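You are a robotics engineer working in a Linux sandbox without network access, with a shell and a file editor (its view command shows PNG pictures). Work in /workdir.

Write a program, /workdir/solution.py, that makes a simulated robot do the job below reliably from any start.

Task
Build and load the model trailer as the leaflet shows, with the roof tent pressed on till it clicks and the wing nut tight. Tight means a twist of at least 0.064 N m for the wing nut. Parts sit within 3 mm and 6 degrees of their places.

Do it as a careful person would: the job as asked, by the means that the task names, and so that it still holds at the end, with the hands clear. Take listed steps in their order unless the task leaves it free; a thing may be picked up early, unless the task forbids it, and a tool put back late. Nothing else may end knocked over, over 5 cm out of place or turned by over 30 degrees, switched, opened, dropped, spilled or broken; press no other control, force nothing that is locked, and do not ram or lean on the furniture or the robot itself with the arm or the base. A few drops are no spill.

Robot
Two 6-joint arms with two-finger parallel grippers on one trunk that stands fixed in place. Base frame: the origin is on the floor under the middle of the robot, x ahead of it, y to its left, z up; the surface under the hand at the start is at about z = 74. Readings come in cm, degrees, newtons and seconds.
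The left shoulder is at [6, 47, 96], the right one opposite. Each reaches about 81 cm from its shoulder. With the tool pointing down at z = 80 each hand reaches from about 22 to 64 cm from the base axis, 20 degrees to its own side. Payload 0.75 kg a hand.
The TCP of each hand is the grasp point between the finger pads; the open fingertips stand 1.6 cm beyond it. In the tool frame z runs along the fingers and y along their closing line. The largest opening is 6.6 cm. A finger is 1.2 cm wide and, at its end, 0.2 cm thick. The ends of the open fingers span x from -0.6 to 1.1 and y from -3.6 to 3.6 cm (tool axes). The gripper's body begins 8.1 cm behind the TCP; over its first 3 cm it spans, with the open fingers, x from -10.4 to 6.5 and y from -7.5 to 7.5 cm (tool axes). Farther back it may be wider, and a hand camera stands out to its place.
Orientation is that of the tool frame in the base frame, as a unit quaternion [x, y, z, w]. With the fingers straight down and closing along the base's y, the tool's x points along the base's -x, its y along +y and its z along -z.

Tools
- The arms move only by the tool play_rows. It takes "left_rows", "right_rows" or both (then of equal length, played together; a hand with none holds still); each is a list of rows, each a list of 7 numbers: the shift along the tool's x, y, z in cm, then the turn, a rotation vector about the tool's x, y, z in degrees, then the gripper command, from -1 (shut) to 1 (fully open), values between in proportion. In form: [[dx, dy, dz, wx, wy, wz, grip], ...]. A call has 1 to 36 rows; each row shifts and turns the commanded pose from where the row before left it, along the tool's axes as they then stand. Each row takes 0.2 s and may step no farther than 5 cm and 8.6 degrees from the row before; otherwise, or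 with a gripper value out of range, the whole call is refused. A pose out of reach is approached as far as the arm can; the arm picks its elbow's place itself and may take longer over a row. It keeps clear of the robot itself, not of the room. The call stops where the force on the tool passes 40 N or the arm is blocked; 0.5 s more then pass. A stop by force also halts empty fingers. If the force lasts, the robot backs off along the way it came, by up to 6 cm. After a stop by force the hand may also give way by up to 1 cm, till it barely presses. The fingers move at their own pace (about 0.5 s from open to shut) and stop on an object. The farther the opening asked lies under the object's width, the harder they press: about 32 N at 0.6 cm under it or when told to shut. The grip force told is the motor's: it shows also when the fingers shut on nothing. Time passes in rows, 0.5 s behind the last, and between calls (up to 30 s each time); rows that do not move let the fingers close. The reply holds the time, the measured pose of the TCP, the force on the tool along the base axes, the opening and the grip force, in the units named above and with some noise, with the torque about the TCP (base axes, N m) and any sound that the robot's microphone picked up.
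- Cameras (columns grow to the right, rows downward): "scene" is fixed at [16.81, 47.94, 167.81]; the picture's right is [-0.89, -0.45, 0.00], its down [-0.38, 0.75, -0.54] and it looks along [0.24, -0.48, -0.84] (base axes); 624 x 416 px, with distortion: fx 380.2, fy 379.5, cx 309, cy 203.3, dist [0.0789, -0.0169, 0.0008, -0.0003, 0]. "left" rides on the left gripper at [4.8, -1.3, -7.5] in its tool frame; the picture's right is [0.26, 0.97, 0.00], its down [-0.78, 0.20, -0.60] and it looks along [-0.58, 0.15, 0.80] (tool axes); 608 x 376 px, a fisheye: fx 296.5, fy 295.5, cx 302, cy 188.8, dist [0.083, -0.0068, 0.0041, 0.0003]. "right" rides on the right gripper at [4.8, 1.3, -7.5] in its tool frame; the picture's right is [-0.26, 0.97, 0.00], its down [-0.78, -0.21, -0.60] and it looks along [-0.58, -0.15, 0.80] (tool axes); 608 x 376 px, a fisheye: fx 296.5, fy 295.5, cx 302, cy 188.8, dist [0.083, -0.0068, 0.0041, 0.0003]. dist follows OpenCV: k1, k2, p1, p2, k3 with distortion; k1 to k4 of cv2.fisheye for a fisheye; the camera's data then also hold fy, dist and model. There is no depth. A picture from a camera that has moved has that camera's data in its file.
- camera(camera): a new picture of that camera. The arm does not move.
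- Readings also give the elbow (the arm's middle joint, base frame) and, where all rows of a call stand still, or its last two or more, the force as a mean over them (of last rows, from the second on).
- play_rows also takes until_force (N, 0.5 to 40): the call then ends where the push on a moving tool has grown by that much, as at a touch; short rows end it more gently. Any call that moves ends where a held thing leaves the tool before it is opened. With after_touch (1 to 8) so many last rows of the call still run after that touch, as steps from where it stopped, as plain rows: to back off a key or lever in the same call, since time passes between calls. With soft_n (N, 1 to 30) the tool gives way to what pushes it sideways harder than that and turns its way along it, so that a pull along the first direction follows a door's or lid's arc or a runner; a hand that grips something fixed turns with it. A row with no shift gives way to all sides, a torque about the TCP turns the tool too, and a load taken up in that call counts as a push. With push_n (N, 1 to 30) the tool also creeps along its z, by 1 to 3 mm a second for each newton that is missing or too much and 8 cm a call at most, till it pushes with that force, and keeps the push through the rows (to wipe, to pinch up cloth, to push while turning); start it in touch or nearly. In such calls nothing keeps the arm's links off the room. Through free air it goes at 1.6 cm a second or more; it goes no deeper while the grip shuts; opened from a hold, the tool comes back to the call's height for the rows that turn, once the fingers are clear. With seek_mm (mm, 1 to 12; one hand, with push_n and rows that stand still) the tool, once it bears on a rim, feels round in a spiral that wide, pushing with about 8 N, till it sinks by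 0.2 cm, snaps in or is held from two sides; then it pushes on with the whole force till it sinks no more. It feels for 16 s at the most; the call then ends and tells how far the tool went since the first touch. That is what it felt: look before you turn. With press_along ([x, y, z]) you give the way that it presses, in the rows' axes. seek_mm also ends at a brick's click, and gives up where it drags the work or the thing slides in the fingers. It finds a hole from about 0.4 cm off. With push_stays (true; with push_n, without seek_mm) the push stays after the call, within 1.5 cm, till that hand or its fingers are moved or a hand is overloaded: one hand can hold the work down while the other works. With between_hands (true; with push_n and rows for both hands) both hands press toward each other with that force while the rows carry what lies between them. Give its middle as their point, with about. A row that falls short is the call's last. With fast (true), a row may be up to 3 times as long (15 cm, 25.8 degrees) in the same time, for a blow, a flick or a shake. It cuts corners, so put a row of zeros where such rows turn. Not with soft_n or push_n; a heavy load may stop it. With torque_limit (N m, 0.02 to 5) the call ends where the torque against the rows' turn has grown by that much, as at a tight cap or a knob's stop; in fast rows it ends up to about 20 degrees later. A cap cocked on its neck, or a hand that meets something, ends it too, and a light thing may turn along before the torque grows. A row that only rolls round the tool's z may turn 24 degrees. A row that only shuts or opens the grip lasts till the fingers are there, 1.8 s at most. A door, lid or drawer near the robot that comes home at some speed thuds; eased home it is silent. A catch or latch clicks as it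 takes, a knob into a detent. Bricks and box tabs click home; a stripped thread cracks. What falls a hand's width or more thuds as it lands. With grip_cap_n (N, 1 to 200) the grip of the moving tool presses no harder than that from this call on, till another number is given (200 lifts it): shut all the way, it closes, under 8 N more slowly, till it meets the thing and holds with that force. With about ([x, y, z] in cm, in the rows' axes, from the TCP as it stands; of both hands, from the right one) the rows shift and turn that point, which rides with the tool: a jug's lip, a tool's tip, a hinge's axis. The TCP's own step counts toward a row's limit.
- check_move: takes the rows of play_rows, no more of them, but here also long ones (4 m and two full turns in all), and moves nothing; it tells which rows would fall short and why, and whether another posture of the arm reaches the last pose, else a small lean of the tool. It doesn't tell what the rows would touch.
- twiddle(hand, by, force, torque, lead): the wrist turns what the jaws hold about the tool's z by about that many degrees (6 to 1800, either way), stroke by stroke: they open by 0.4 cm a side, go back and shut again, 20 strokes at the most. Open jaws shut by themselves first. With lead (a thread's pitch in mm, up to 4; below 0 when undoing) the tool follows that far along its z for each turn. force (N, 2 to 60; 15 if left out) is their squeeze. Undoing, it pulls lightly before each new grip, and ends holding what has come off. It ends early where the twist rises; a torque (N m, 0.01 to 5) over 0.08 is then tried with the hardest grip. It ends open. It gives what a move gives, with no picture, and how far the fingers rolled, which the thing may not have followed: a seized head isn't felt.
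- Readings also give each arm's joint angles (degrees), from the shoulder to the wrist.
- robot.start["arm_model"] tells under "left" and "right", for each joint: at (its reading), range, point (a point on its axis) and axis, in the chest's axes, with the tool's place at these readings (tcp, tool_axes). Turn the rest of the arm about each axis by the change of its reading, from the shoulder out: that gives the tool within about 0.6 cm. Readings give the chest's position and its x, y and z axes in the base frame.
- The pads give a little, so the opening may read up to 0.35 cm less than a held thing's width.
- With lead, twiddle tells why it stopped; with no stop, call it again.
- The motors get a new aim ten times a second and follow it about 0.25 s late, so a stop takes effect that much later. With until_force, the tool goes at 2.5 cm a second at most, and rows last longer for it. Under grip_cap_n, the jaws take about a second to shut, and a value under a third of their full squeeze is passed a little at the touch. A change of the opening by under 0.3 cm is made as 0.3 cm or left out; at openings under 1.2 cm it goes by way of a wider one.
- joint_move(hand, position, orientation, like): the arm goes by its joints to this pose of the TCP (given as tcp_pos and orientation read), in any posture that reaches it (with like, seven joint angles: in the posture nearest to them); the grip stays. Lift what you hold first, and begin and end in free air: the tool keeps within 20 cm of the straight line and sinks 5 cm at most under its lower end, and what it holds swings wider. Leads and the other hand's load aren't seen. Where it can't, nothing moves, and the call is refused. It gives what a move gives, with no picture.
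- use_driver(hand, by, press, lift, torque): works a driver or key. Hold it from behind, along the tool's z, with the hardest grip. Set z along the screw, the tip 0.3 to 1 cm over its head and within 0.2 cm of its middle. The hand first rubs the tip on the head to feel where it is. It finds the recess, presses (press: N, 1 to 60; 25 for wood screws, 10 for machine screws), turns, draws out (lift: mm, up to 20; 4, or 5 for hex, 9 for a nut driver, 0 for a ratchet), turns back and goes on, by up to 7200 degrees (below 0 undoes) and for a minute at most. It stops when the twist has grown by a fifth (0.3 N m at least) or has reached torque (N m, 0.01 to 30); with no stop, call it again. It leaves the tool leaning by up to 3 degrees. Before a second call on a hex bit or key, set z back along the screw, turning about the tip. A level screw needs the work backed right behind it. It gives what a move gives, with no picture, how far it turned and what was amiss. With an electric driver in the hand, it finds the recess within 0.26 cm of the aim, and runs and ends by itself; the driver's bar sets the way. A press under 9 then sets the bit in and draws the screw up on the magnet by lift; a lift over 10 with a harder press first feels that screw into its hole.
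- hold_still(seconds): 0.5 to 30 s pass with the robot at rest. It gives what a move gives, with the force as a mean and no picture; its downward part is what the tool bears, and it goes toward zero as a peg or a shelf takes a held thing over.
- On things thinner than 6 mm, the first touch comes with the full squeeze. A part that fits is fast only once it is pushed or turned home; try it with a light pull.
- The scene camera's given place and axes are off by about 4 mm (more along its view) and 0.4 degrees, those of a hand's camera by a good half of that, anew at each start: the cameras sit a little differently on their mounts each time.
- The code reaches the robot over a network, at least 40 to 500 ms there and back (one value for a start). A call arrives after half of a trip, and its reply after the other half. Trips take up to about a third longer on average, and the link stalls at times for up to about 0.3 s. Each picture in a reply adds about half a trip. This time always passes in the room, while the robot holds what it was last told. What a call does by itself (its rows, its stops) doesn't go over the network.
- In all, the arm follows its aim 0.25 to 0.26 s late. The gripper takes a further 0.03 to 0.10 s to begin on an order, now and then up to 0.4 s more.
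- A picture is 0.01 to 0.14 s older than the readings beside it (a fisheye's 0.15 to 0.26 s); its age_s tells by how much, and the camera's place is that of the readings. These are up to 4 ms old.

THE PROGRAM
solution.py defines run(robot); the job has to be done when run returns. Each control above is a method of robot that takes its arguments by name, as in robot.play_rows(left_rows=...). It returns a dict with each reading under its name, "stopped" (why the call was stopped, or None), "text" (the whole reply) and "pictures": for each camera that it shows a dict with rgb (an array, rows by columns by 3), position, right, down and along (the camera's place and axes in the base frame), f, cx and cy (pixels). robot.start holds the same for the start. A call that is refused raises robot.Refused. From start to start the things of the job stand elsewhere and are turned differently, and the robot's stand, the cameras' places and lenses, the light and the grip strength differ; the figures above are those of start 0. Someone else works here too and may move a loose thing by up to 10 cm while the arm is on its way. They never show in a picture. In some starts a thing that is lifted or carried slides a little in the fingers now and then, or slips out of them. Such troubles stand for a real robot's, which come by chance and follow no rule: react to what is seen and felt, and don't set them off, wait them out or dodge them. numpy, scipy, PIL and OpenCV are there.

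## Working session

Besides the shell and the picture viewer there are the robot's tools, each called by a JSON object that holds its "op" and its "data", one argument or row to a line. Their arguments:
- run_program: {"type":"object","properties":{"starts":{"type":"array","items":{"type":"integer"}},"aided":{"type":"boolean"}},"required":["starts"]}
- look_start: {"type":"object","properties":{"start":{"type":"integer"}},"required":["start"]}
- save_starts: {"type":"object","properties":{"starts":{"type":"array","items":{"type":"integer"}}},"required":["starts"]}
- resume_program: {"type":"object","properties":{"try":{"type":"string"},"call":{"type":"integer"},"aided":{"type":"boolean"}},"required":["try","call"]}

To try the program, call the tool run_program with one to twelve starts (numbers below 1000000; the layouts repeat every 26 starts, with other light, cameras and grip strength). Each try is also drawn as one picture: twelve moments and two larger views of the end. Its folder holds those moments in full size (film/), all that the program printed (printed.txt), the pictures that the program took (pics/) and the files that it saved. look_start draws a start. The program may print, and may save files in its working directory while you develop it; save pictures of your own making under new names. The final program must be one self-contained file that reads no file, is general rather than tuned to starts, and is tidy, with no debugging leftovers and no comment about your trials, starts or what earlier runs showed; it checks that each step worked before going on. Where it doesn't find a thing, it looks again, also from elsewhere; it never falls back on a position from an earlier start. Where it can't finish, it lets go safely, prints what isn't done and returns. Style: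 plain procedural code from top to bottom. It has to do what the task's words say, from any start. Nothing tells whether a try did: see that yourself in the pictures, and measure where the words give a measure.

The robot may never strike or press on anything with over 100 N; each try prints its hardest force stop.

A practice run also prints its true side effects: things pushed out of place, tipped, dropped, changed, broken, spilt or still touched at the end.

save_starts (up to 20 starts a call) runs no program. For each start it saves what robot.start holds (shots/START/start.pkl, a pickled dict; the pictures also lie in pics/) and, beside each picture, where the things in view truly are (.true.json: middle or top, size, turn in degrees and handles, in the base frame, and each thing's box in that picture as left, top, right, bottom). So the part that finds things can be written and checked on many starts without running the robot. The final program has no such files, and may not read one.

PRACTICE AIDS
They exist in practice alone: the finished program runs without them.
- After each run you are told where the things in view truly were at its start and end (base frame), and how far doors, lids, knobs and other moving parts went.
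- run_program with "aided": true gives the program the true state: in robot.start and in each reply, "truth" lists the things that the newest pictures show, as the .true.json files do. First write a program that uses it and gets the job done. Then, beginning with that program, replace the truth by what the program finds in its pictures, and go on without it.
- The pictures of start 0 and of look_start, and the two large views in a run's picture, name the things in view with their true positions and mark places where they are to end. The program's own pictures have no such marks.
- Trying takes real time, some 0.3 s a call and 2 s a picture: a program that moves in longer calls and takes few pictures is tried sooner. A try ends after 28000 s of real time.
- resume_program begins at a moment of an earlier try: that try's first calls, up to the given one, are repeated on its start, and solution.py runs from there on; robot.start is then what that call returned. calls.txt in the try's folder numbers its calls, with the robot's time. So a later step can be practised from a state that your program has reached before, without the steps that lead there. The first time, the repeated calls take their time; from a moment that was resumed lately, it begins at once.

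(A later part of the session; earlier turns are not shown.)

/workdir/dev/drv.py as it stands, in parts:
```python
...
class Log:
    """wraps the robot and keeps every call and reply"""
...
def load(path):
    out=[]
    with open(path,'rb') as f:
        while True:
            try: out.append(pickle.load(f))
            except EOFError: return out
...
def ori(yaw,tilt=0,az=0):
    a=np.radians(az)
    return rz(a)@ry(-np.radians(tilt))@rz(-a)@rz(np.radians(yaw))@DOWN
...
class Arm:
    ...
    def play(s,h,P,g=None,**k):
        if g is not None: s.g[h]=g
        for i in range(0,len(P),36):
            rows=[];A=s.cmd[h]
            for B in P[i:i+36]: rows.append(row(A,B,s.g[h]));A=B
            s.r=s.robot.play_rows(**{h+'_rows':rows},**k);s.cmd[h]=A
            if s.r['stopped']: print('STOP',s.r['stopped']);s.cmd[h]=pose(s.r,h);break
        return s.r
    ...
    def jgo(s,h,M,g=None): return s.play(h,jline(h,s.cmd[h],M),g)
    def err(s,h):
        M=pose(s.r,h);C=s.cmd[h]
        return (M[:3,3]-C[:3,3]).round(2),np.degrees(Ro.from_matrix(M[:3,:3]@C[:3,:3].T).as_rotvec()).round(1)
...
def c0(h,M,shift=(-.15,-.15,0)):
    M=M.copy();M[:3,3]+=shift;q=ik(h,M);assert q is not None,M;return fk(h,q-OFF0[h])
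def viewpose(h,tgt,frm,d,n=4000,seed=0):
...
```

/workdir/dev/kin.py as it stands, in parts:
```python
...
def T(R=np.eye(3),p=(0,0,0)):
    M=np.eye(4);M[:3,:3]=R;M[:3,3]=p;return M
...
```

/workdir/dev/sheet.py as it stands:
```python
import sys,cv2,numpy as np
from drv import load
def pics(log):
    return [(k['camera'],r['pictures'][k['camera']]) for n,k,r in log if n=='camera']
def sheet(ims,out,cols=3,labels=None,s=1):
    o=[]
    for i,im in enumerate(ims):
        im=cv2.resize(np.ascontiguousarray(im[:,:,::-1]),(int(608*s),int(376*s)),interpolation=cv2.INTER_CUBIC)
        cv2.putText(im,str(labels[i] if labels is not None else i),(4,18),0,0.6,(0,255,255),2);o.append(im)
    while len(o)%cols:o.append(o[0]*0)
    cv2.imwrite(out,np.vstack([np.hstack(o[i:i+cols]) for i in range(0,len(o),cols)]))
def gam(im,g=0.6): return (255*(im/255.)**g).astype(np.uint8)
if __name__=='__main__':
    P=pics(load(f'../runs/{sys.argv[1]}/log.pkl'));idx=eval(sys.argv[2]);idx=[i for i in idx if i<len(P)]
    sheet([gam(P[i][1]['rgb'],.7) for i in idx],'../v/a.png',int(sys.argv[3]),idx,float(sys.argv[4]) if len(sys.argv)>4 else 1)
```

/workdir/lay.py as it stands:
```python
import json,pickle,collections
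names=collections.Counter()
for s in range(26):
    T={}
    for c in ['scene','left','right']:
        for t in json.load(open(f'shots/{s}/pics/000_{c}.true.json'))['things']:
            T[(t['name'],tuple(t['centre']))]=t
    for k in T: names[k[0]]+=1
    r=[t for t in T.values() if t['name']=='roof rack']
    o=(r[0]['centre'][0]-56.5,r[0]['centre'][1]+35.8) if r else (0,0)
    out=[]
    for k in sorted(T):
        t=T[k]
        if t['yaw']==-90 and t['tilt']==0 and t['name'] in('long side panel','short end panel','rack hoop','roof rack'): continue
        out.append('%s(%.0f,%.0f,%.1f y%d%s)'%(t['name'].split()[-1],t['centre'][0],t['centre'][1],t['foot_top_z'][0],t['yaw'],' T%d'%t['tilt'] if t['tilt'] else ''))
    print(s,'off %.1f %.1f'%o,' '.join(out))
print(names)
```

View /workdir/start0/pics/000_scene.png

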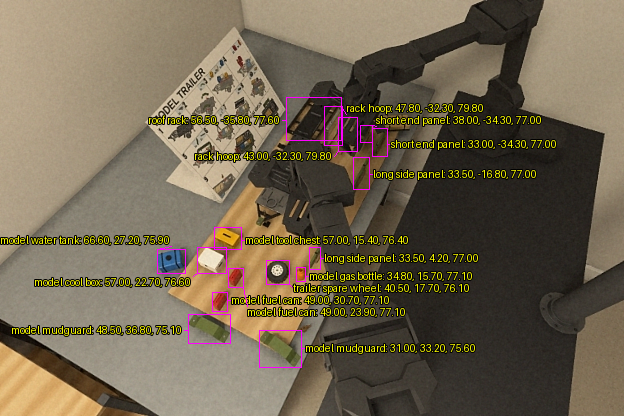

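```bash
cd /workdir; python3 lay.py; cat shots/0/pics/000_scene.true.json | head -c 3000; cd dev; python3 sheet.py 005_start0 "range(0,30)" 5 0.6
```

```text
0 off 0.0 0.0 box(57,23,74.9 y-90) can(49,24,74.9 y-90) can(49,31,74.9 y-90) bottle(35,16,74.9 y-174) mudguard(31,33,74.0 y-7 T6) mudguard(48,37,74.0 y-179) chest(57,15,74.9 y-90) tank(67,27,74.0 y-46) wheel(40,18,74.9 y-90)
1 off 0.0 5.0 box(57,28,74.9 y-90) can(26,26,74.0 y-123 T90) can(44,42,74.0 y-22) bottle(49,23,74.9 y-90) mudguard(32,40,74.0 y-52 T6) mudguard(42,33,74.9 y-90) chest(57,20,74.9 y-90) tank(65,28,74.0 y38 T10) wheel(40,23,74.9 y-90)
2 off 0.0 5.0 box(57,28,74.9 y-90) can(32,42,74.0 y117) can(49,29,74.9 y-90) bottle(30,23,74.9 y99) mudguard(32,33,74.0 y-2 T6) mudguard(42,33,74.9 y-90) chest(57,20,74.9 y-90) tank(66,32,74.0 y-159) wheel(40,23,74.9 y-90)
3 off 0.0 0.0 box(57,23,74.9 y-90) can(38,37,74.0 y-167) can(47,31,74.9 y26) bottle(35,16,74.9 y175) mudguard(35,26,74.9 y-90) mudguard(42,28,74.9 y-90) chest(57,15,74.9 y-90) tank(66,23,74.0 y57 T8) wheel(40,18,74.9 y-90)
4 off 0.0 5.0 box(67,32,74.0 y1) can(42,36,74.9 y97) can(45,41,74.0 y-171) bottle(49,23,74.9 y-90) mudguard(32,42,74.0 y-1) mudguard(32,32,74.9 y93) chest(57,20,74.9 y-90) tank(57,35,74.9 y-90) wheel(40,23,74.9 y-90)
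5 off 10.0 5.0 box(67,28,74.9 y-90) can(40,34,74.9 y-157) can(58,39,74.9 y-54) bottle(59,23,74.9 y-90) mudguard(44,33,74.9 y-90) mudguard(52,33,74.9 y-90) chest(67,20,74.9 y-90) tank(74,34,74.0 y-88 T14) wheel(50,23,74.9 y-90)
6 off 10.0 5.0 box(67,28,74.9 y-90) can(36,38,74.0 y68 T90) can(60,37,74.9 y34) bottle(52,42,74.0 y73) mudguard(44,33,74.9 y-90) mudguard(52,33,74.9 y-90) chest(67,20,74.9 y-90) tank(74,35,74.0 y-104 T12) wheel(50,23,74.9 y-90)
7 off 0.0 -5.0 box(57,18,74.9 y-90) can(33,21,74.9 y114) can(49,31,74.0 y146) bottle(34,12,74.9 y-11) mudguard(32,32,74.0 y-7) mudguard(42,30,74.0 y81 T6) chest(57,10,74.9 y-90) tank(65,21,74.0 y52 T9) wheel(40,13,74.9 y-90)
8 off 0.0 5.0 box(65,25,74.0 y10 T16) can(47,41,74.0 y-77 T21) can(49,29,74.9 y-90) bottle(34,42,74.0 y90) mudguard(30,27,74.0 y-49 T6) mudguard(42,33,74.9 y-90) chest(57,20,74.9 y-90) tank(64,34,74.0 y-13 T15) wheel(40,23,74.9 y-90)
9 off 0.0 5.0 box(57,28,74.9 y-90) can(33,23,74.9 y-106) can(42,36,74.9 y-14) bottle(49,23,74.9 y-90) mudguard(34,33,74.9 y-90) mudguard(35,41,74.0 y5) chest(57,20,74.9 y-90) tank(65,34,74.0 y-74 T10) wheel(40,23,74.9 y-90)
10 off 0.0 5.0 box(67,26,74.0 y135) can(28,42,74.0 y41 T90) can(50,38,74.9 y-15) bottle(49,23,74.9 y-90) mudguard(31,30,74.0 y23 T6) mudguard(43,40,74.0 y60 T6) chest(57,20,74.9 y-90) tank(57,35,74.9 y-90) wheel(40,23,74.9 y-90)
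11 off 0.0 -5.0 box(65,17,74.0 y-135 T9) can(38,27,74.9 y78) can(49,19,74.9 y-90) bottle(27,24,73.7 y92 T90) mudguard(31,31,74.0 y120 T6) mudguard(42,23,74.9 y-90) chest(57,10,74.9 y-90) tank(66,26,74.0 y97) wheel(40,13,74.9 y-90)
12 off 0.0 5.0 box(67,30,74.0 y173) can(26,36,74.0 y125 T90) can(36,23,74.9 y95) bottle(49,23,74.9 y-90) mudguard(32,30,74.0 y179 T6) mudguard(35,41,74.0 y81 T6) chest(57,20,74.9 y-90) tank(57,35,74.9 y-90) wheel(40,23,74.9 y-90)
13 off 0.0 5.0 box(67,28,74.0 y-151) can(49,29,74.9 y-90) can(49,36,74.9 y-90) bottle(45,41,74.0 y-83) mudguard(29,36,74.0 y-79 T6) mudguard(40,42,74.0 y82 T6) chest(57,20,74.9 y-90) tank(57,35,74.9 y-90) wheel(40,23,74.9 y-90)
14 off 0.0 0.0 box(65,26,74.0 y123 T10) can(30,36,74.0 y89 T18) can(49,37,74.0 y178) bottle(49,18,74.9 y-90) mudguard(34,28,74.9 y-90) mudguard(42,28,74.9 y-90) chest(57,15,74.9 y-90) tank(57,30,74.9 y-90) wheel(40,18,74.9 y-90)
15 off 10.0 5.0 box(67,28,74.9 y-90) can(45,25,74.9 y80) can(59,42,74.0 y127) bottle(59,23,74.9 y-90) mudguard(44,34,74.9 y-81) mudguard(52,33,74.9 y-90) chest(67,20,74.9 y-90) tank(75,34,74.0 y-9 T15) wheel(50,23,74.9 y-90)
16 off 5.0 0.0 box(69,30,74.0 y-119 T13) can(54,24,74.9 y-90) can(54,31,74.9 y-90) bottle(54,18,74.9 y-90) mudguard(40,28,74.9 y-90) mudguard(48,36,74.0 y-51 T6) chest(62,15,74.9 y-90) tank(71,21,74.0 y-179) wheel(33,27,73.8 y21 T13)
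17 off 0.0 5.0 box(57,28,74.9 y-90) can(41,36,74.9 y-180) can(49,29,74.9 y-90) bottle(49,37,74.9 y173) mudguard(28,37,74.0 y-96 T21) mudguard(47,42,74.0 y-175) chest(57,20,74.9 y-90) tank(57,35,74.9 y-90) wheel(40,23,74.9 y-90)
18 off 5.0 -5.0 box(72,21,74.0 y151) can(52,29,74.9 y42) can(54,19,74.9 y-90) bottle(46,32,74.0 y-44) mudguard(37,22,74.0 y156 T6) mudguard(46,23,74.9 y-90) chest(62,10,74.9 y-90) tank(62,25,74.9 y-90) wheel(46,13,74.9 y-90)
19 off 0.0 -5.0 box(67,20,74.0 y134) can(40,31,74.0 y-174) can(42,26,74.9 y83) bottle(49,13,74.9 y-90) mudguard(34,28,74.0 y96 T6) mudguard(49,31,74.0 y71 T6) chest(57,10,74.9 y-90) tank(57,25,74.9 y-90) wheel(40,13,74.9 y-90)
20 off 5.0 5.0 box(69,22,74.0 y-173 T16) can(51,36,74.9 y118) can(54,29,74.9 y-90) bottle(54,23,74.9 y-90) mudguard(37,39,74.0 y-142 T6) mudguard(46,33,74.9 y-90) chest(62,20,74.9 y-90) tank(70,35,74.0 y-87 T11) wheel(46,23,74.9 y-90)
21 off 0.0 5.0 box(65,25,74.0 y86 T11) can(40,42,74.0 y-32) can(48,43,74.0 y-141 T90) bottle(35,28,74.9 y146) mudguard(32,39,74.0 y147 T6) mudguard(42,33,74.9 y-90) chest(64,16,74.0 y-6 T19) tank(57,35,74.9 y-90) wheel(40,23,74.9 y-90)
22 off 0.0 5.0 box(67,26,74.0 y-7) can(31,41,74.0 y67 T22) can(49,29,74.9 y-90) bottle(49,23,74.9 y-90) mudguard(28,27,74.0 y99 T6) mudguard(46,40,74.0 y-23 T6) chest(57,20,74.9 y-90) tank(57,35,74.9 y-90) wheel(40,23,74.9 y-90)
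23 off 5.0 -5.0 box(70,16,74.0 y72 T10) can(52,29,74.9 y-49) can(54,19,74.9 y-90) bottle(47,32,74.0 y84) mudguard(38,28,74.0 y-70 T6) mudguard(46,23,74.9 y-90) chest(62,10,74.9 y-90) tank(69,25,74.0 y138 T11) wheel(46,13,74.9 y-90)
24 off 0.0 5.0 box(57,28,74.9 y-90) can(49,29,74.9 y-90) can(49,36,74.9 y-90) bottle(49,23,74.9 y-90) mudguard(34,40,74.0 y20 T6) mudguard(46,42,74.0 y12) chest(57,20,74.9 y-90) tank(67,33,74.0 y123) wheel(31,25,74.9 y-175)
25 off 0.0 5.0 box(66,28,74.0 y-88) can(35,42,74.0 y-94) can(49,36,74.9 y172) bottle(26,30,73.6 y102 T90) mudguard(34,33,74.9 y-90) mudguard(42,33,74.9 y-90) chest(57,20,74.9 y-90) tank(57,35,74.9 y-90) wheel(40,23,74.9 y-90)
Counter({'model fuel can': 52, 'model mudguard': 52, 'long side panel': 52, 'short end panel': 52, 'rack hoop': 52, 'model water tank': 26, 'model cool box': 26, 'model tool chest': 26, 'model gas bottle': 26, 'roof rack': 26, 'trailer spare wheel': 26})
{"time_s": 0.0, "things": [{"name": "model water tank", "centre": [66.6, 27.2, 75.9], "size": [4.2, 5.6, 3.9], "yaw": -46.0, "tilt": 0, "foot_top_z": [74.0, 77.9], "box": [157, 249, 185, 273]}, {"name": "model cool box", "centre": [57.0, 22.7, 76.6], "size": [4.1, 5.5, 3.4], "yaw": -90.0, "tilt": 0, "foot_top_z": [74.9, 78.3], "box": [197, 247, 226, 273]}, {"name": "model tool chest", "centre": [57.0, 15.4, 76.4], "size": [3.4, 5.8, 3.1], "yaw": -90.0, "tilt": 0, "foot_top_z": [74.9, 78.0], "box": [214, 227, 241, 249]}, {"name": "model gas bottle", "centre": [34.8, 15.7, 77.1], "size": [2.2, 2.2, 4.4], "yaw": -174.0, "tilt": 0, "foot_top_z": [74.9, 79.3], "box": [296, 267, 305, 281]}, {"name": "model fuel can", "centre": [49.0, 30.7, 77.1], "size": [3.4, 1.6, 4.5], "yaw": -90.0, "tilt": 0, "foot_top_z": [74.9, 79.4], "box": [212, 292, 227, 311]}, {"name":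 "model mudguard", "centre": [48.5, 36.8, 75.1], "size": [10.2, 2.6, 2.2], "yaw": -179.0, "tilt": 0, "foot_top_z": [74.0, 76.2], "box": [188, 314, 230, 343]}, {"name": "long side panel", "centre": [33.5, 4.2, 77.0], "size": [17.6, 0.6, 3.9], "yaw": -90.0, "tilt": 0, "foot_top_z": [75.1, 79.0], "box": [309, 247, 320, 269]}, {"name": "short end panel", "centre": [38.0, -34.3, 77.0], "size": [10.0, 0.6, 3.9], "yaw": -90.0, "tilt": 0, "foot_top_z": [75.1, 79.0], "box": [360, 125, 372, 142]}, {"name": "rack hoop", "centre": [47.8, -32.3, 79.8], "size": [12.1, 0.9, 9.4], "yaw": -90.0, "tilt": 0, "foot_top_z": [75.1, 84.5], "box": [324, 106, 342, 145]}, {"name": "model fuel can", "centre": [49.0, 23.9, 77.1], "size": [3.4, 1.6, 4.5], "yaw": -90.0, "tilt": 0, "foot_top_z": [74.9, 79.4], "box": [228, 268, 243, 287]}, {"name": "model mudguard", "centre": [31.0, 33.2, 75.6], "size": [10.2, 2.6, 2.2], "yaw": -7.0, "tilt": 6, "foot_top_z": [74.0, 77.3], "box": [259, 330, 301, 367]}, {"name": "long side panel", "centre": [33.5, -16.8, 77.0], "size": [17.6, 0.6, 3.9], "yaw": -90.0, "tilt": 0, "foot_top_z": [75.1, 79.0], "box": [353, 157, 369, 189]}, {"name": "short end panel", "centre": [33.0, -34.3, 77.0], "size": [10.0, 0.6, 3.9], "yaw": -90.0, "tilt": 0, "foot_top_z": [75.1, 79.0], "box": [372, 128, 387, 156]}, {"name": "rack hoop", "centre": [43.0, -32.3, 79.8], "size": [12.1, 0.9, 9.4], "yaw": -90.0, "tilt": 0, "foot_top_z": [75.1, 84.5], "box": [338, 117, 357, 151]}, {"name": "roof rack", "centre": [56.5, -35.8, 77.6], "size": [20.2, 10.6, 3.5], "yaw": -90.0, "tilt": 0, "foot_top_z": [75.9, 79.4], "box": [286, 97, 341, 140]}, {"name": "trailer spare wheel", "centre": [40.5, 17.7, 76.1], "size": [5.7, 5.7, 2.4], "yaw": -90.0, "tilt": 0, "foot_top_z": [74.9, 77.3], "box": [266, 260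, 289, 284]}]}
```

View /workdir/v/a.png

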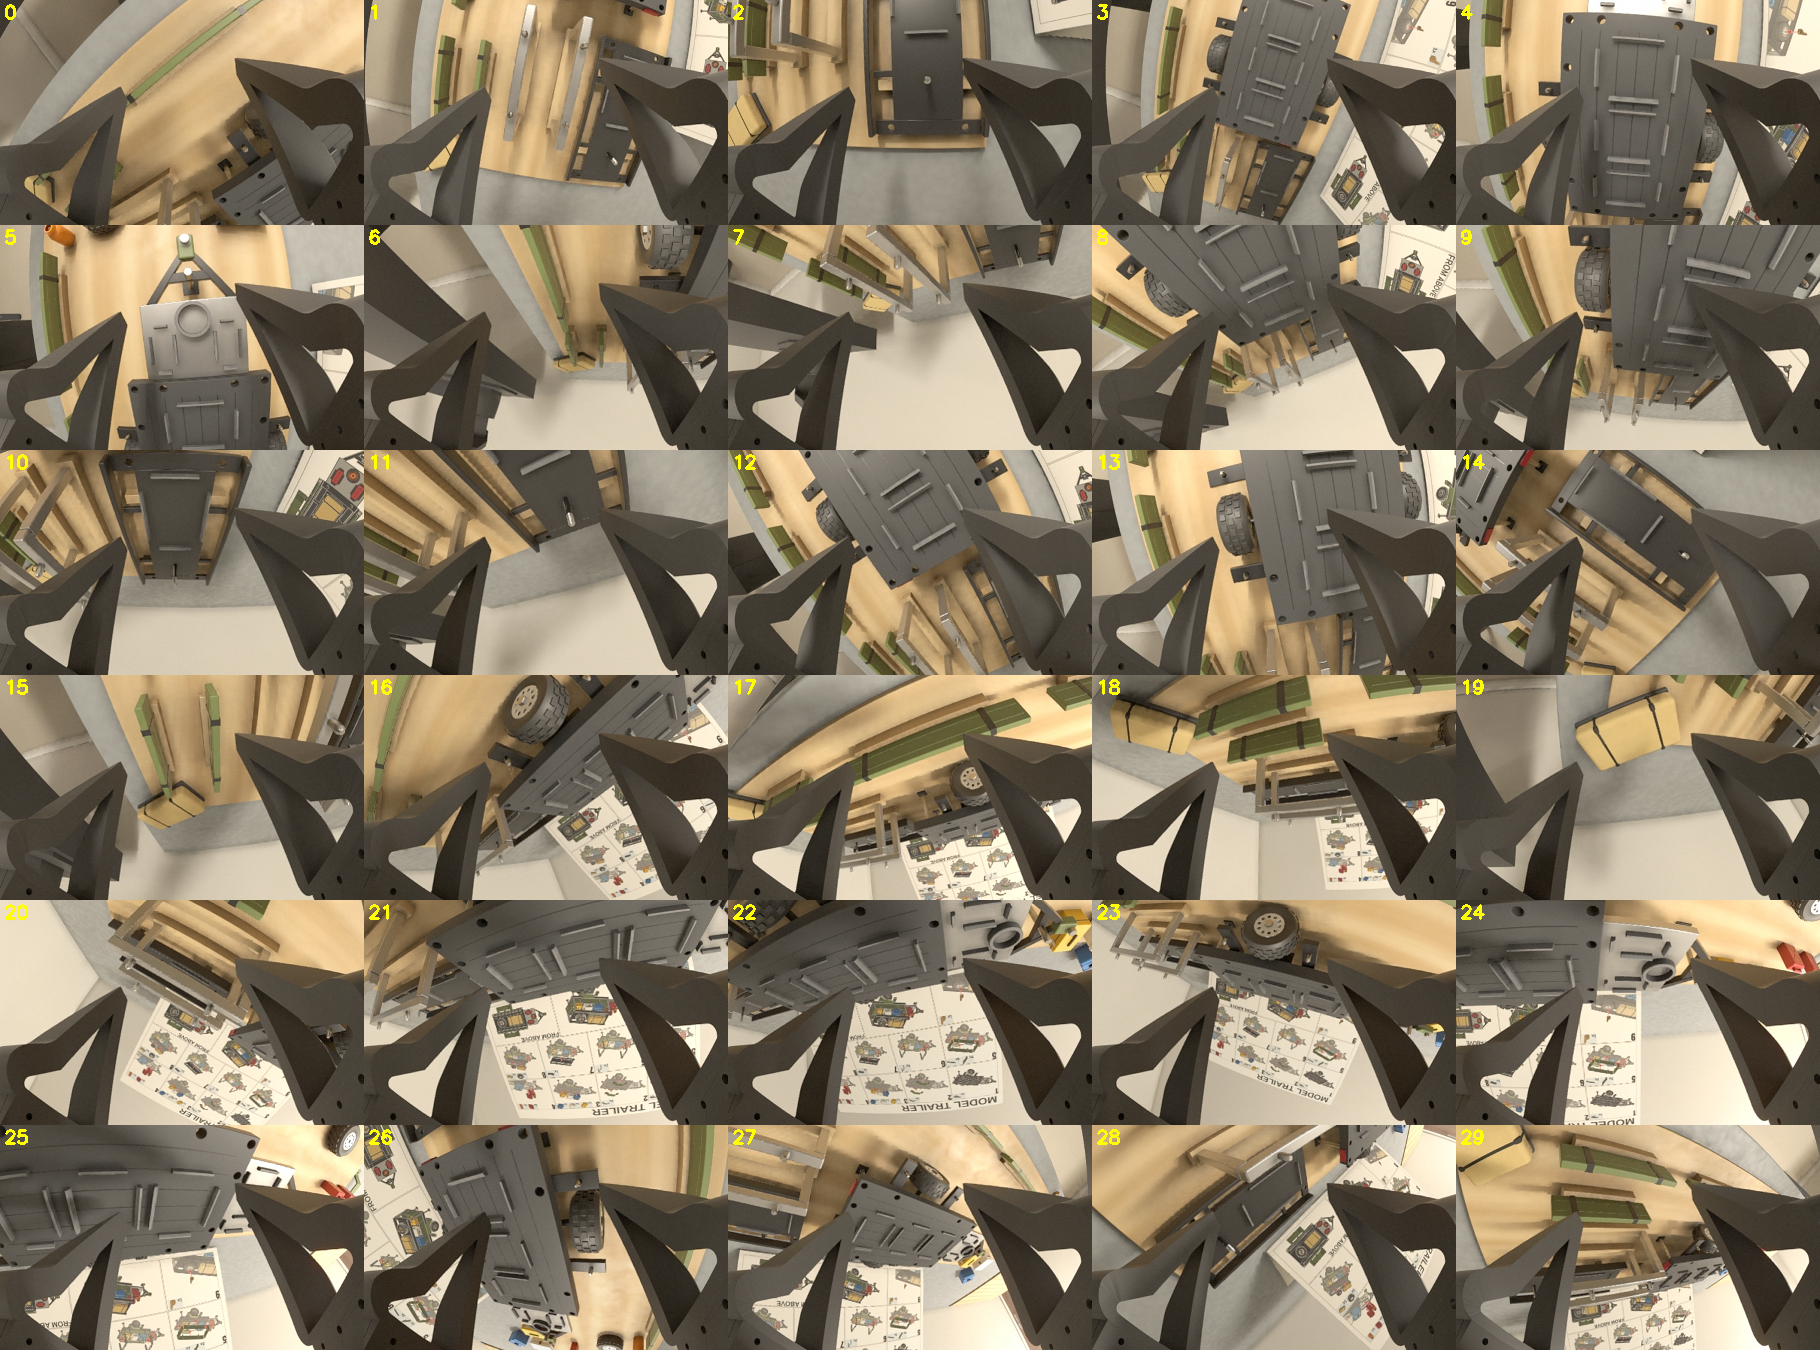

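```bash
cd /workdir/dev; python3 sheet.py 005_start0 "range(30,77)" 6 0.52; cp ../v/a.png ../v/b.png; python3 sheet.py 006_start0 "range(0,36)" 6 0.52
```

```text
(no output)
```

View /workdir/v/b.png

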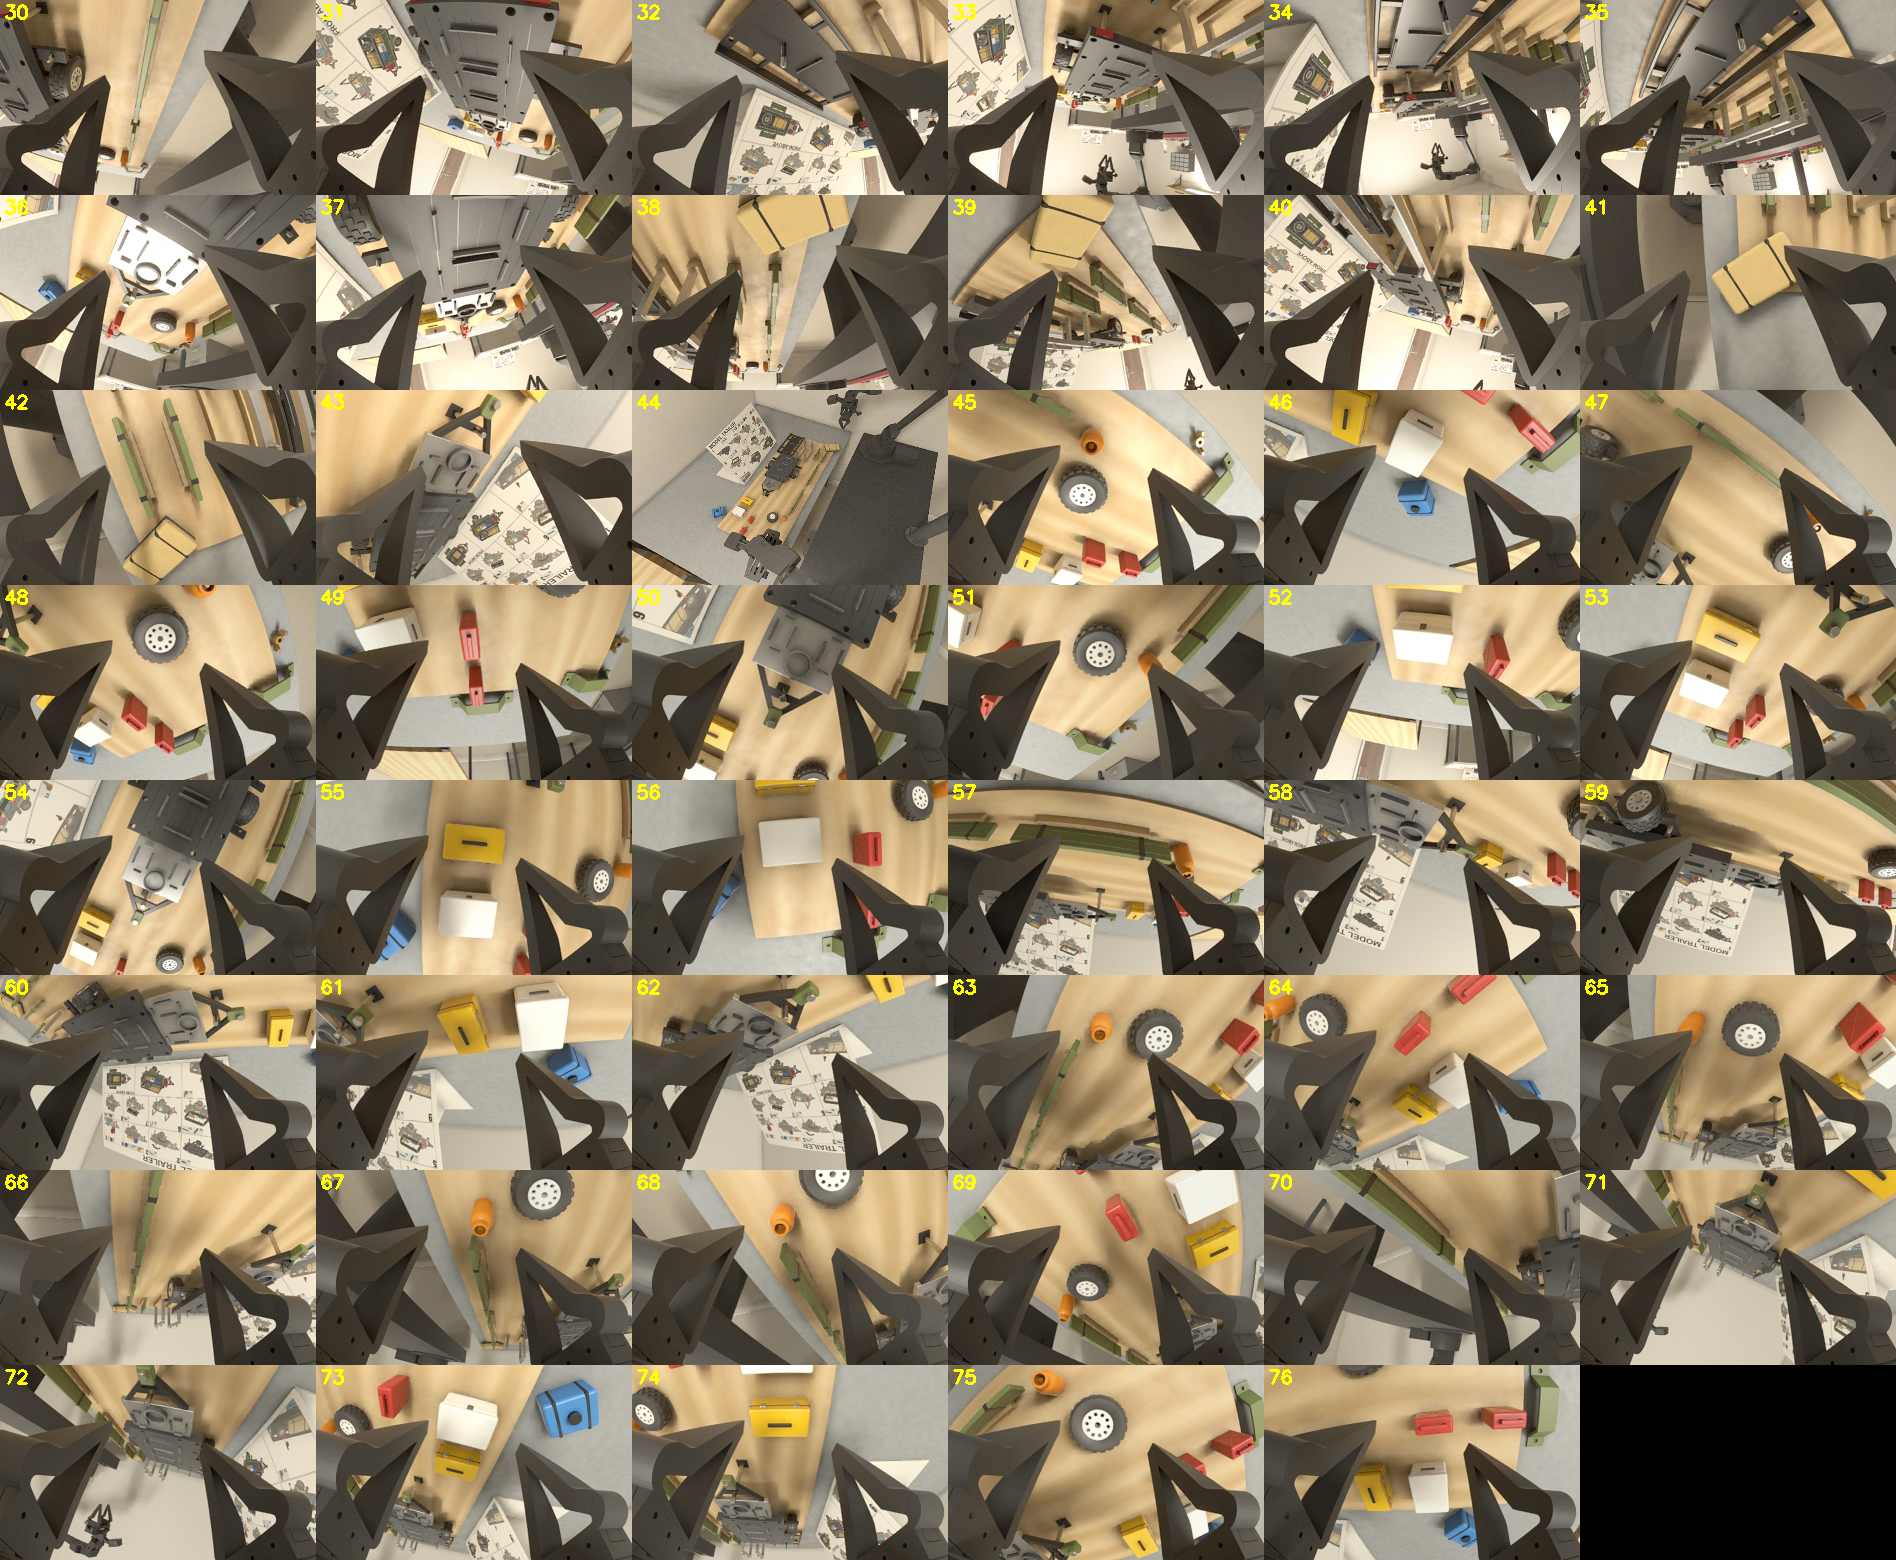

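View /workdir/v/a.png

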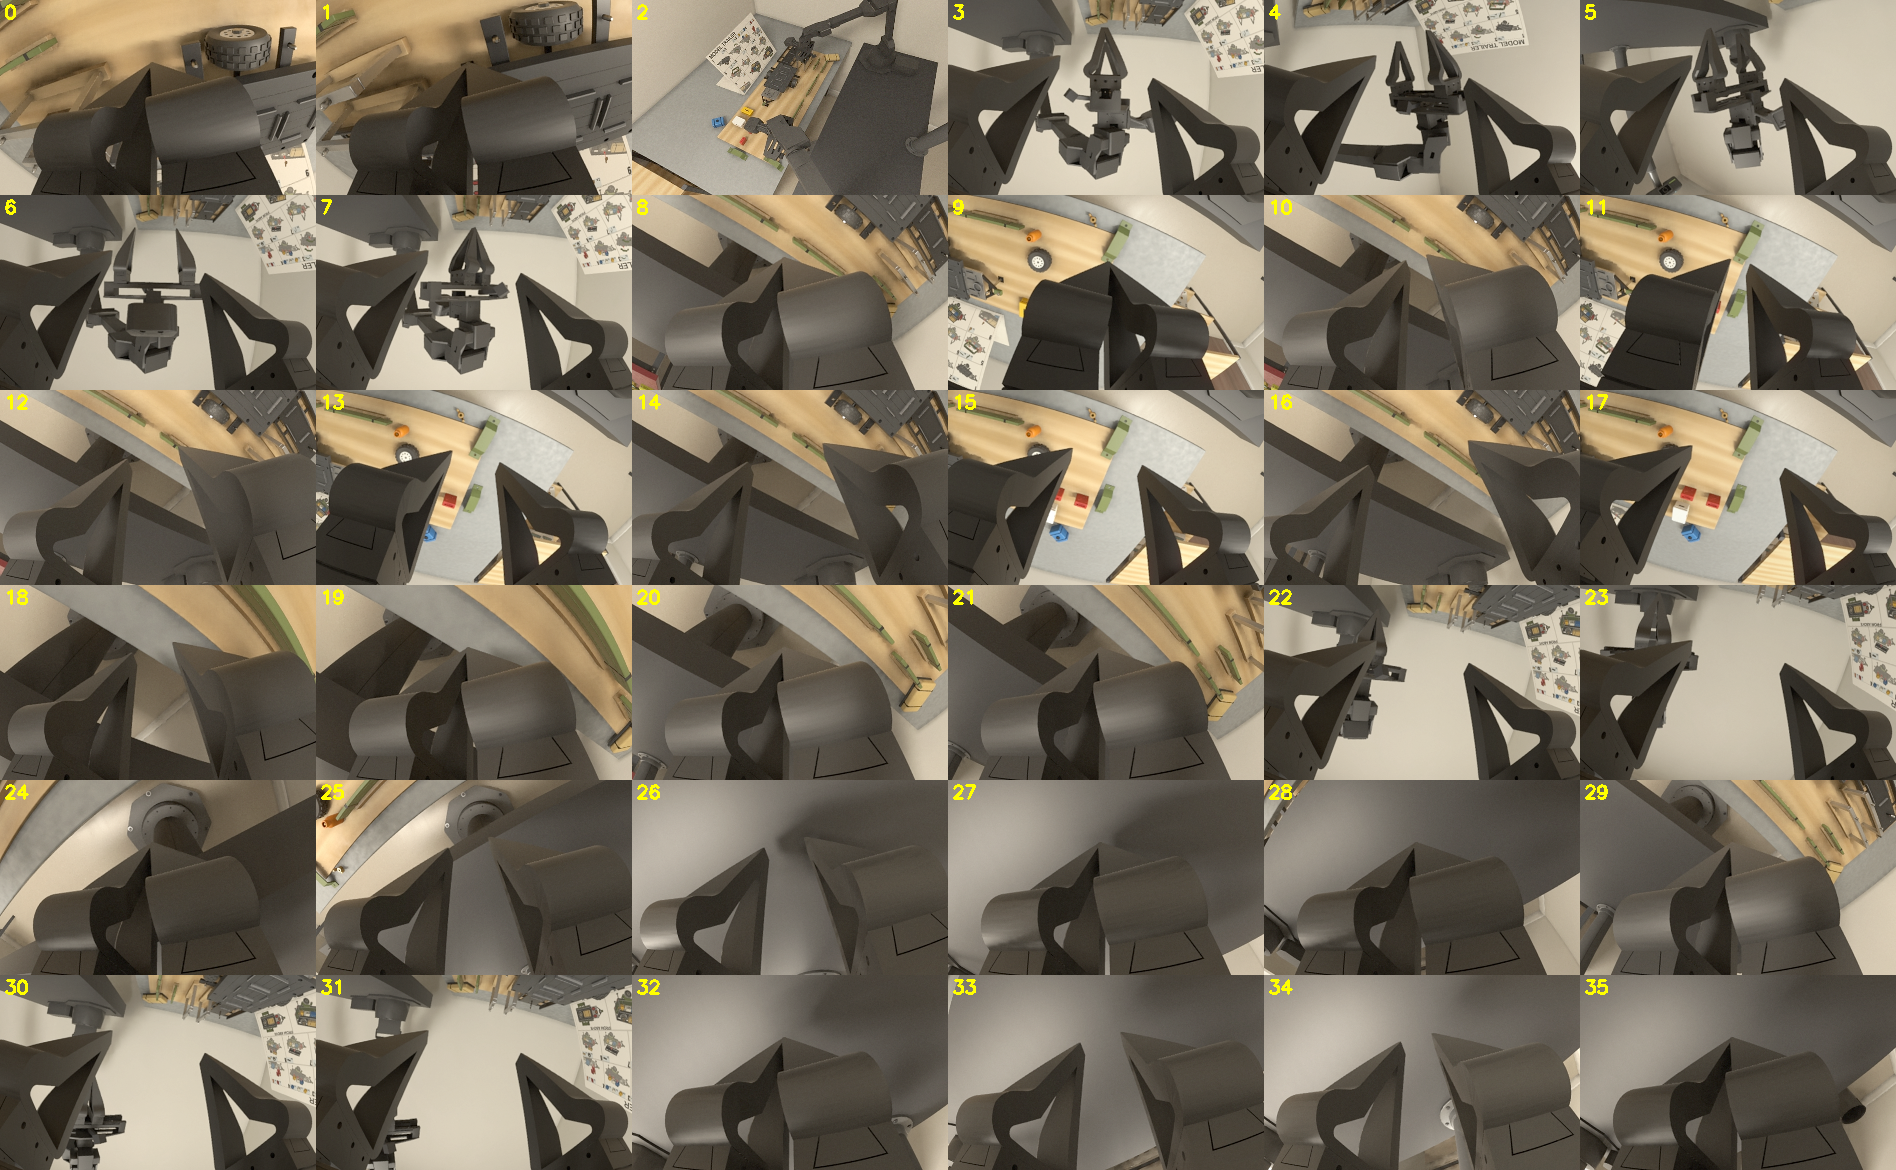

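```bash
cd /workdir/dev; python3 - <<'E'
from meas import *
L=load('../runs/005_start0/log.pkl')
r=L[1][2];print({k:v for k,v in r.items() if k not in('truth','pictures')})
seen={}
for n,k,r in L:
    if 'truth' in r:
        t=r['truth']
        t=t['things'] if isinstance(t,dict) and 'things' in t else t
        for x in t: seen[x['name'],tuple(x['centre'])]=x
for k,x in seen.items(): print({a:b for a,b in x.items() if a!='box'})
for n,k,r in L:
    if n=='camera': print({a:b for a,b in r['pictures'][k['camera']].items() if a!='rgb'});break
E
ls ../runs/006_start0; tail -30 ../runs/006_start0/printed.txt
```

```text
{'stopped': None, 'text': "time: 2.0\nleft_tcp_pos: [28.15, 39.7, 100.25]\nleft_orientation: [0.0, 1.0, -0.004, -0.004]\nleft_wrist_force: [4.2, -1.1, 2.4]\nleft_torque: [0.12, 0.14, 0.0]\nleft_gripper_width: 6.6\nleft_grip_force: 0.0\nleft_joint angles: [17.8, -22.5, 0.0, 123.6, 0.5, 79.4, 17.6]\nleft_elbow: [0.29, 48.79, 125.99]\nright_tcp_pos: [33.42, -11.06, 100.11]\nright_orientation: [-0.003, 1.0, -0.006, -0.005]\nright_wrist_force: [-1.3, -1.6, -0.8]\nright_torque: [0.04, -0.04, 0.05]\nright_gripper_width: 6.6\nright_grip_force: 0.0\nright_joint angles: [52.6, 19.5, 0.0, 74.8, 0.0, 86.7, 52.3]\nright_elbow: [15.49, -34.6, 122.29]\nleft joints allow a turn about the tool's z of: [190.0, -150.0]\nchest position: [-0.0, 0.01, 96.01]\nchest axes: [[1.0, 0.0, 0.0], [0.0, 1.0, 0.0], [0.0, 0.0, 1.0]]", 'time': 2.0, 'left_tcp_pos': [28.15, 39.7, 100.25], 'left_orientation': [0.0, 1.0, -0.004, -0.004], 'left_wrist_force': [4.2, -1.1, 2.4], 'left_torque': [0.12, 0.14, 0.0], 'left_gripper_width': 6.6, 'left_grip_force': 0.0, 'left_joint angles': [17.8, -22.5, 0.0, 123.6, 0.5, 79.4, 17.6], 'left_elbow': [0.29, 48.79, 125.99], 'right_tcp_pos': [33.42, -11.06, 100.11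], 'right_orientation': [-0.003, 1.0, -0.006, -0.005], 'right_wrist_force': [-1.3, -1.6, -0.8], 'right_torque': [0.04, -0.04, 0.05], 'right_gripper_width': 6.6, 'right_grip_force': 0.0, 'right_joint angles': [52.6, 19.5, 0.0, 74.8, 0.0, 86.7, 52.3], 'right_elbow': [15.49, -34.6, 122.29], "left joints allow a turn about the tool's z of": [190.0, -150.0], 'chest position': [-0.0, 0.01, 96.01], 'chest axes': [[1.0, 0.0, 0.0], [0.0, 1.0, 0.0], [0.0, 0.0, 1.0]]}
{'position': array([ 33.52, -17.09,  92.8 ]), 'right': array([0.66, 0.75, 0.03]), 'down': array([ 0.72, -0.64,  0.28]), 'along': array([ 0.23, -0.16, -0.96]), 'f': 296.5, 'cx': 302.0, 'cy': 188.8, 'fy': 295.5, 'dist': array([ 0.08, -0.01,  0.  ,  0.  ]), 'model': 'fisheye', 'age_s': 0.199}
calls.txt
film
film.png
log.pkl
pics
printed.txt
solution.py
right [43, -32.3, 83.7] [-44.57  31.89   2.06] [   1.6    3.  -122.5] [0.5, -0.4, 2.1] 0.0 None
right [43, -32.3, 92] [-44.4   31.01   0.51] [   0.7    1.1 -123. ] [-0.7, 0.2, -2.8] 2.6 None
right [51.5, -35.8, 92] [-59.02  30.63   0.72] [   1.3    1.4 -122.9] [-3.2, 8.7, -0.5] 2.6 None
right [51.5, -35.8, 77.7] [-59.04  30.92  14.59] [   1.8    2.5 -122.5] [-0.5, 2.7, 1.2] 2.01 None
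time: 170.2
left_tcp_pos: [27.98, 29.91, 100.16]
left_orientation: [0.002, 1.0, -0.001, -0.002]
left_wrist_force: [2.6, -2.6, -0.4]
left_mean force: [2.76, -1.91, 0.13]
left_torque: [-0.06, -0.04, -0.01]
left_gripper_width: 6.6
left_grip_force: 0.1
left_joint angles: [37.7, -13.9, 0.0, 116.2, 0.3, 77.8, 37.4]
left_elbow: [4.91, 47.89, 126.59]
right_tcp_pos: [-7.16, -4.71, 92.14]
right_orientation: [0.957, -0.291, 0.006, -0.006]
right_wrist_force: [-1.1, 0.9, 1.6]
right_mean force: [-0.71, 1.69, 0.42]
right_torque: [0.02, -0.03, 0.03]
right_gripper_width: 0.0
right_grip_force: 25.4
right_joint angles: [107.7, 20.2, 0.0, 89.2, -1.0, 70.5, -38.2]
right_elbow: [1.09, -31.81, 122.12]
right joints allow a turn about the tool's z of: [210.0, 0.0]
chest position: [-0.0, 0.01, 96.01]
chest axes: [[1.0, 0.0, 0.0], [0.0, 1.0, 0.0], [0.0, 0.0, 1.0]]
right [51.5, -35.8, 80] [-59.02  30.81  12.28] [   1.7    2.2 -122.6] [0.8, -1.1, -1.0] 0.0 None
right [51.5, -35.8, 92] [-59.04  30.72   0.28] [   1.5    2.4 -123. ] [0.2, -0.4, -0.5] 0.0 None
right [38, -8, 100] [-14.11  -1.77   0.12] [   1.1    3.1 -123. ] [-2.3, -5.3, -2.8] 0.0 None
right [38, -8, 102] [-14.17  -1.57  -0.09] [   0.4    3.  -123.1] [-2.1, -2.8, -3.4] 0.0 None
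```

```bash
cd /workdir; cat > solution.py <<'E'
import sys; sys.path.insert(0,'/workdir/dev')
from drv import *
np.set_printoptions(suppress=True,linewidth=200,precision=2)
def run(robot):
    robot=Log(robot);A=Arm(robot);R='right';L='left';n=[0]
    def cam(h,t=''):
        robot.camera(camera=h);print('pic',n[0],h,t);n[0]+=1
    def go(h,R_,p,g=None,step=4.5,j=False,**k):
        M=c0(h,T(R_,p))
        r=A.jgo(h,M,g) if j else A.go(h,M,g,step,**k)
        print(h,p,*A.err(h),r[h+'_wrist_force'],r[h+'_gripper_width'],r['stopped'],'SHORT' if 'out of reach' in r['text'] else '');return r
    def hold(h,g=None,k=2):
        r=A.play(h,[A.cmd[h]]*k,g);print('  width',r[h+'_gripper_width'],r[h+'_grip_force'],[l for l in r['text'].split('\n') if 'ound' in l or 'lick' in l]);return r
    def look(tgt,frm,d,h=L):
        b=viewpose(h,tgt,frm,d)
        if b is None: print('no view',frm);return
        A.jgo(h,c0(h,b[1]));A.play(h,[A.cmd[h]]);cam(h,(tgt,frm))
    def park(): A.jgo(L,T(ori(0),[28,30,102]))
    park()
    O=ori(90)
    # long panel
    go(R,O,[33.5,-16.8,88],-.2,j=True);hold(R);cam(R);go(R,O,[33.5,-16.8,78.8],None,1.5);hold(R);cam(R)
    hold(R,-1,3);cam(R,'panel')
    go(R,O,[33.5,-16.8,81],None,.5);go(R,O,[33.5,-16.8,90]);hold(R);cam(R)
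    go(R,ori(0),[36,-5,98],j=True);hold(R);cam(R);look([36,-5,96],[0,1,0],18);look([40,-5,96],[0,1,-.2],14);look([32,-5,96],[-.5,1,-.2],14)
    park()
    go(R,O,[33.5,-16.8,88],j=True);go(R,O,[33.5,-16.8,81],None,1.5);hold(R);cam(R);go(R,O,[33.5,-16.8,78.7],None,.5);hold(R,-.2,3);go(R,O,[33.5,-16.8,92]);cam(R)
    # hoop
    go(R,O,[43,-32.3,92],j=True);hold(R);cam(R);go(R,O,[43,-32.3,84],None,1.5);hold(R);cam(R)
    hold(R,-1,3);cam(R,'hoop')
    go(R,O,[43,-32.3,86],None,.5);go(R,O,[43,-32.3,98]);hold(R);cam(R)
    go(R,ori(0),[36,-5,102],j=True);hold(R);cam(R);look([36,-5,97],[0,1,0],18);look([40,-5,95],[0,1,-.1],14);look([32,-5,96],[-.6,1,-.1],14)
    park()
    go(R,O,[43,-32.3,98],j=True);go(R,O,[43,-32.3,86]);hold(R);cam(R);go(R,O,[43,-32.3,83.9],None,.5);hold(R,-.2,3);go(R,O,[43,-32.3,92]);cam(R)
    # rack by the stud
    go(R,O,[56.5,-41.3,90],-.2,j=True);hold(R);cam(R);go(R,O,[56.5,-35.8,88],1);hold(R);cam(R)
    go(R,O,[51.5,-35.8,88],-.4);go(R,O,[51.5,-35.8,77.9],None,1.5);hold(R);cam(R)
    hold(R,-1,3);go(R,O,[51.5,-35.8,80],None,.5);hold(R);cam(R,'rack');go(R,O,[51.5,-35.8,94]);hold(R);cam(R)
    go(R,O,[36,-8,102],j=True);hold(R);cam(R);look([41,-3,100],[0,1,0],22);look([41,-3,100],[0,1,-.5],22);look([41,-3,100],[-.4,1,.6],16)
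    park()
    go(R,O,[51.5,-35.8,94],j=True);go(R,O,[51.5,-35.8,80]);go(R,O,[51.5,-35.8,77.8],None,.5);hold(R,-.4,3);go(R,O,[51.5,-35.8,92]);cam(R)
    # trailer drag
    go(R,ori(0),[50,-12.3,92],-.4,j=True);hold(R);cam(R);go(R,ori(0),[50,-9.65,83.2],None,1.5);hold(R);cam(R);hold(R,-1,3);cam(R,'rib')
    go(R,ori(0),[45,-5,83.1],None,.4);hold(R);cam(R);hold(R,-.4);go(R,ori(0),[45,-5,95],1);hold(R);cam(R)
    go(R,ori(0),[30,-30,102],j=True)
    # nut
    for frm in ([0,0.05,1],[1,0,.9],[0,1,.7],[1,-1,.7],[0,-1,.8]): look([27,27,74.5],frm,13)
    park()
    for frm in ([0,0.05,1],[1,0,1.2],[0,-1,.8],[-1,-1,.9]): look([31.7,-45.5,76],frm,16,R)
    cam('scene')
E
```

```text
(no output)
```

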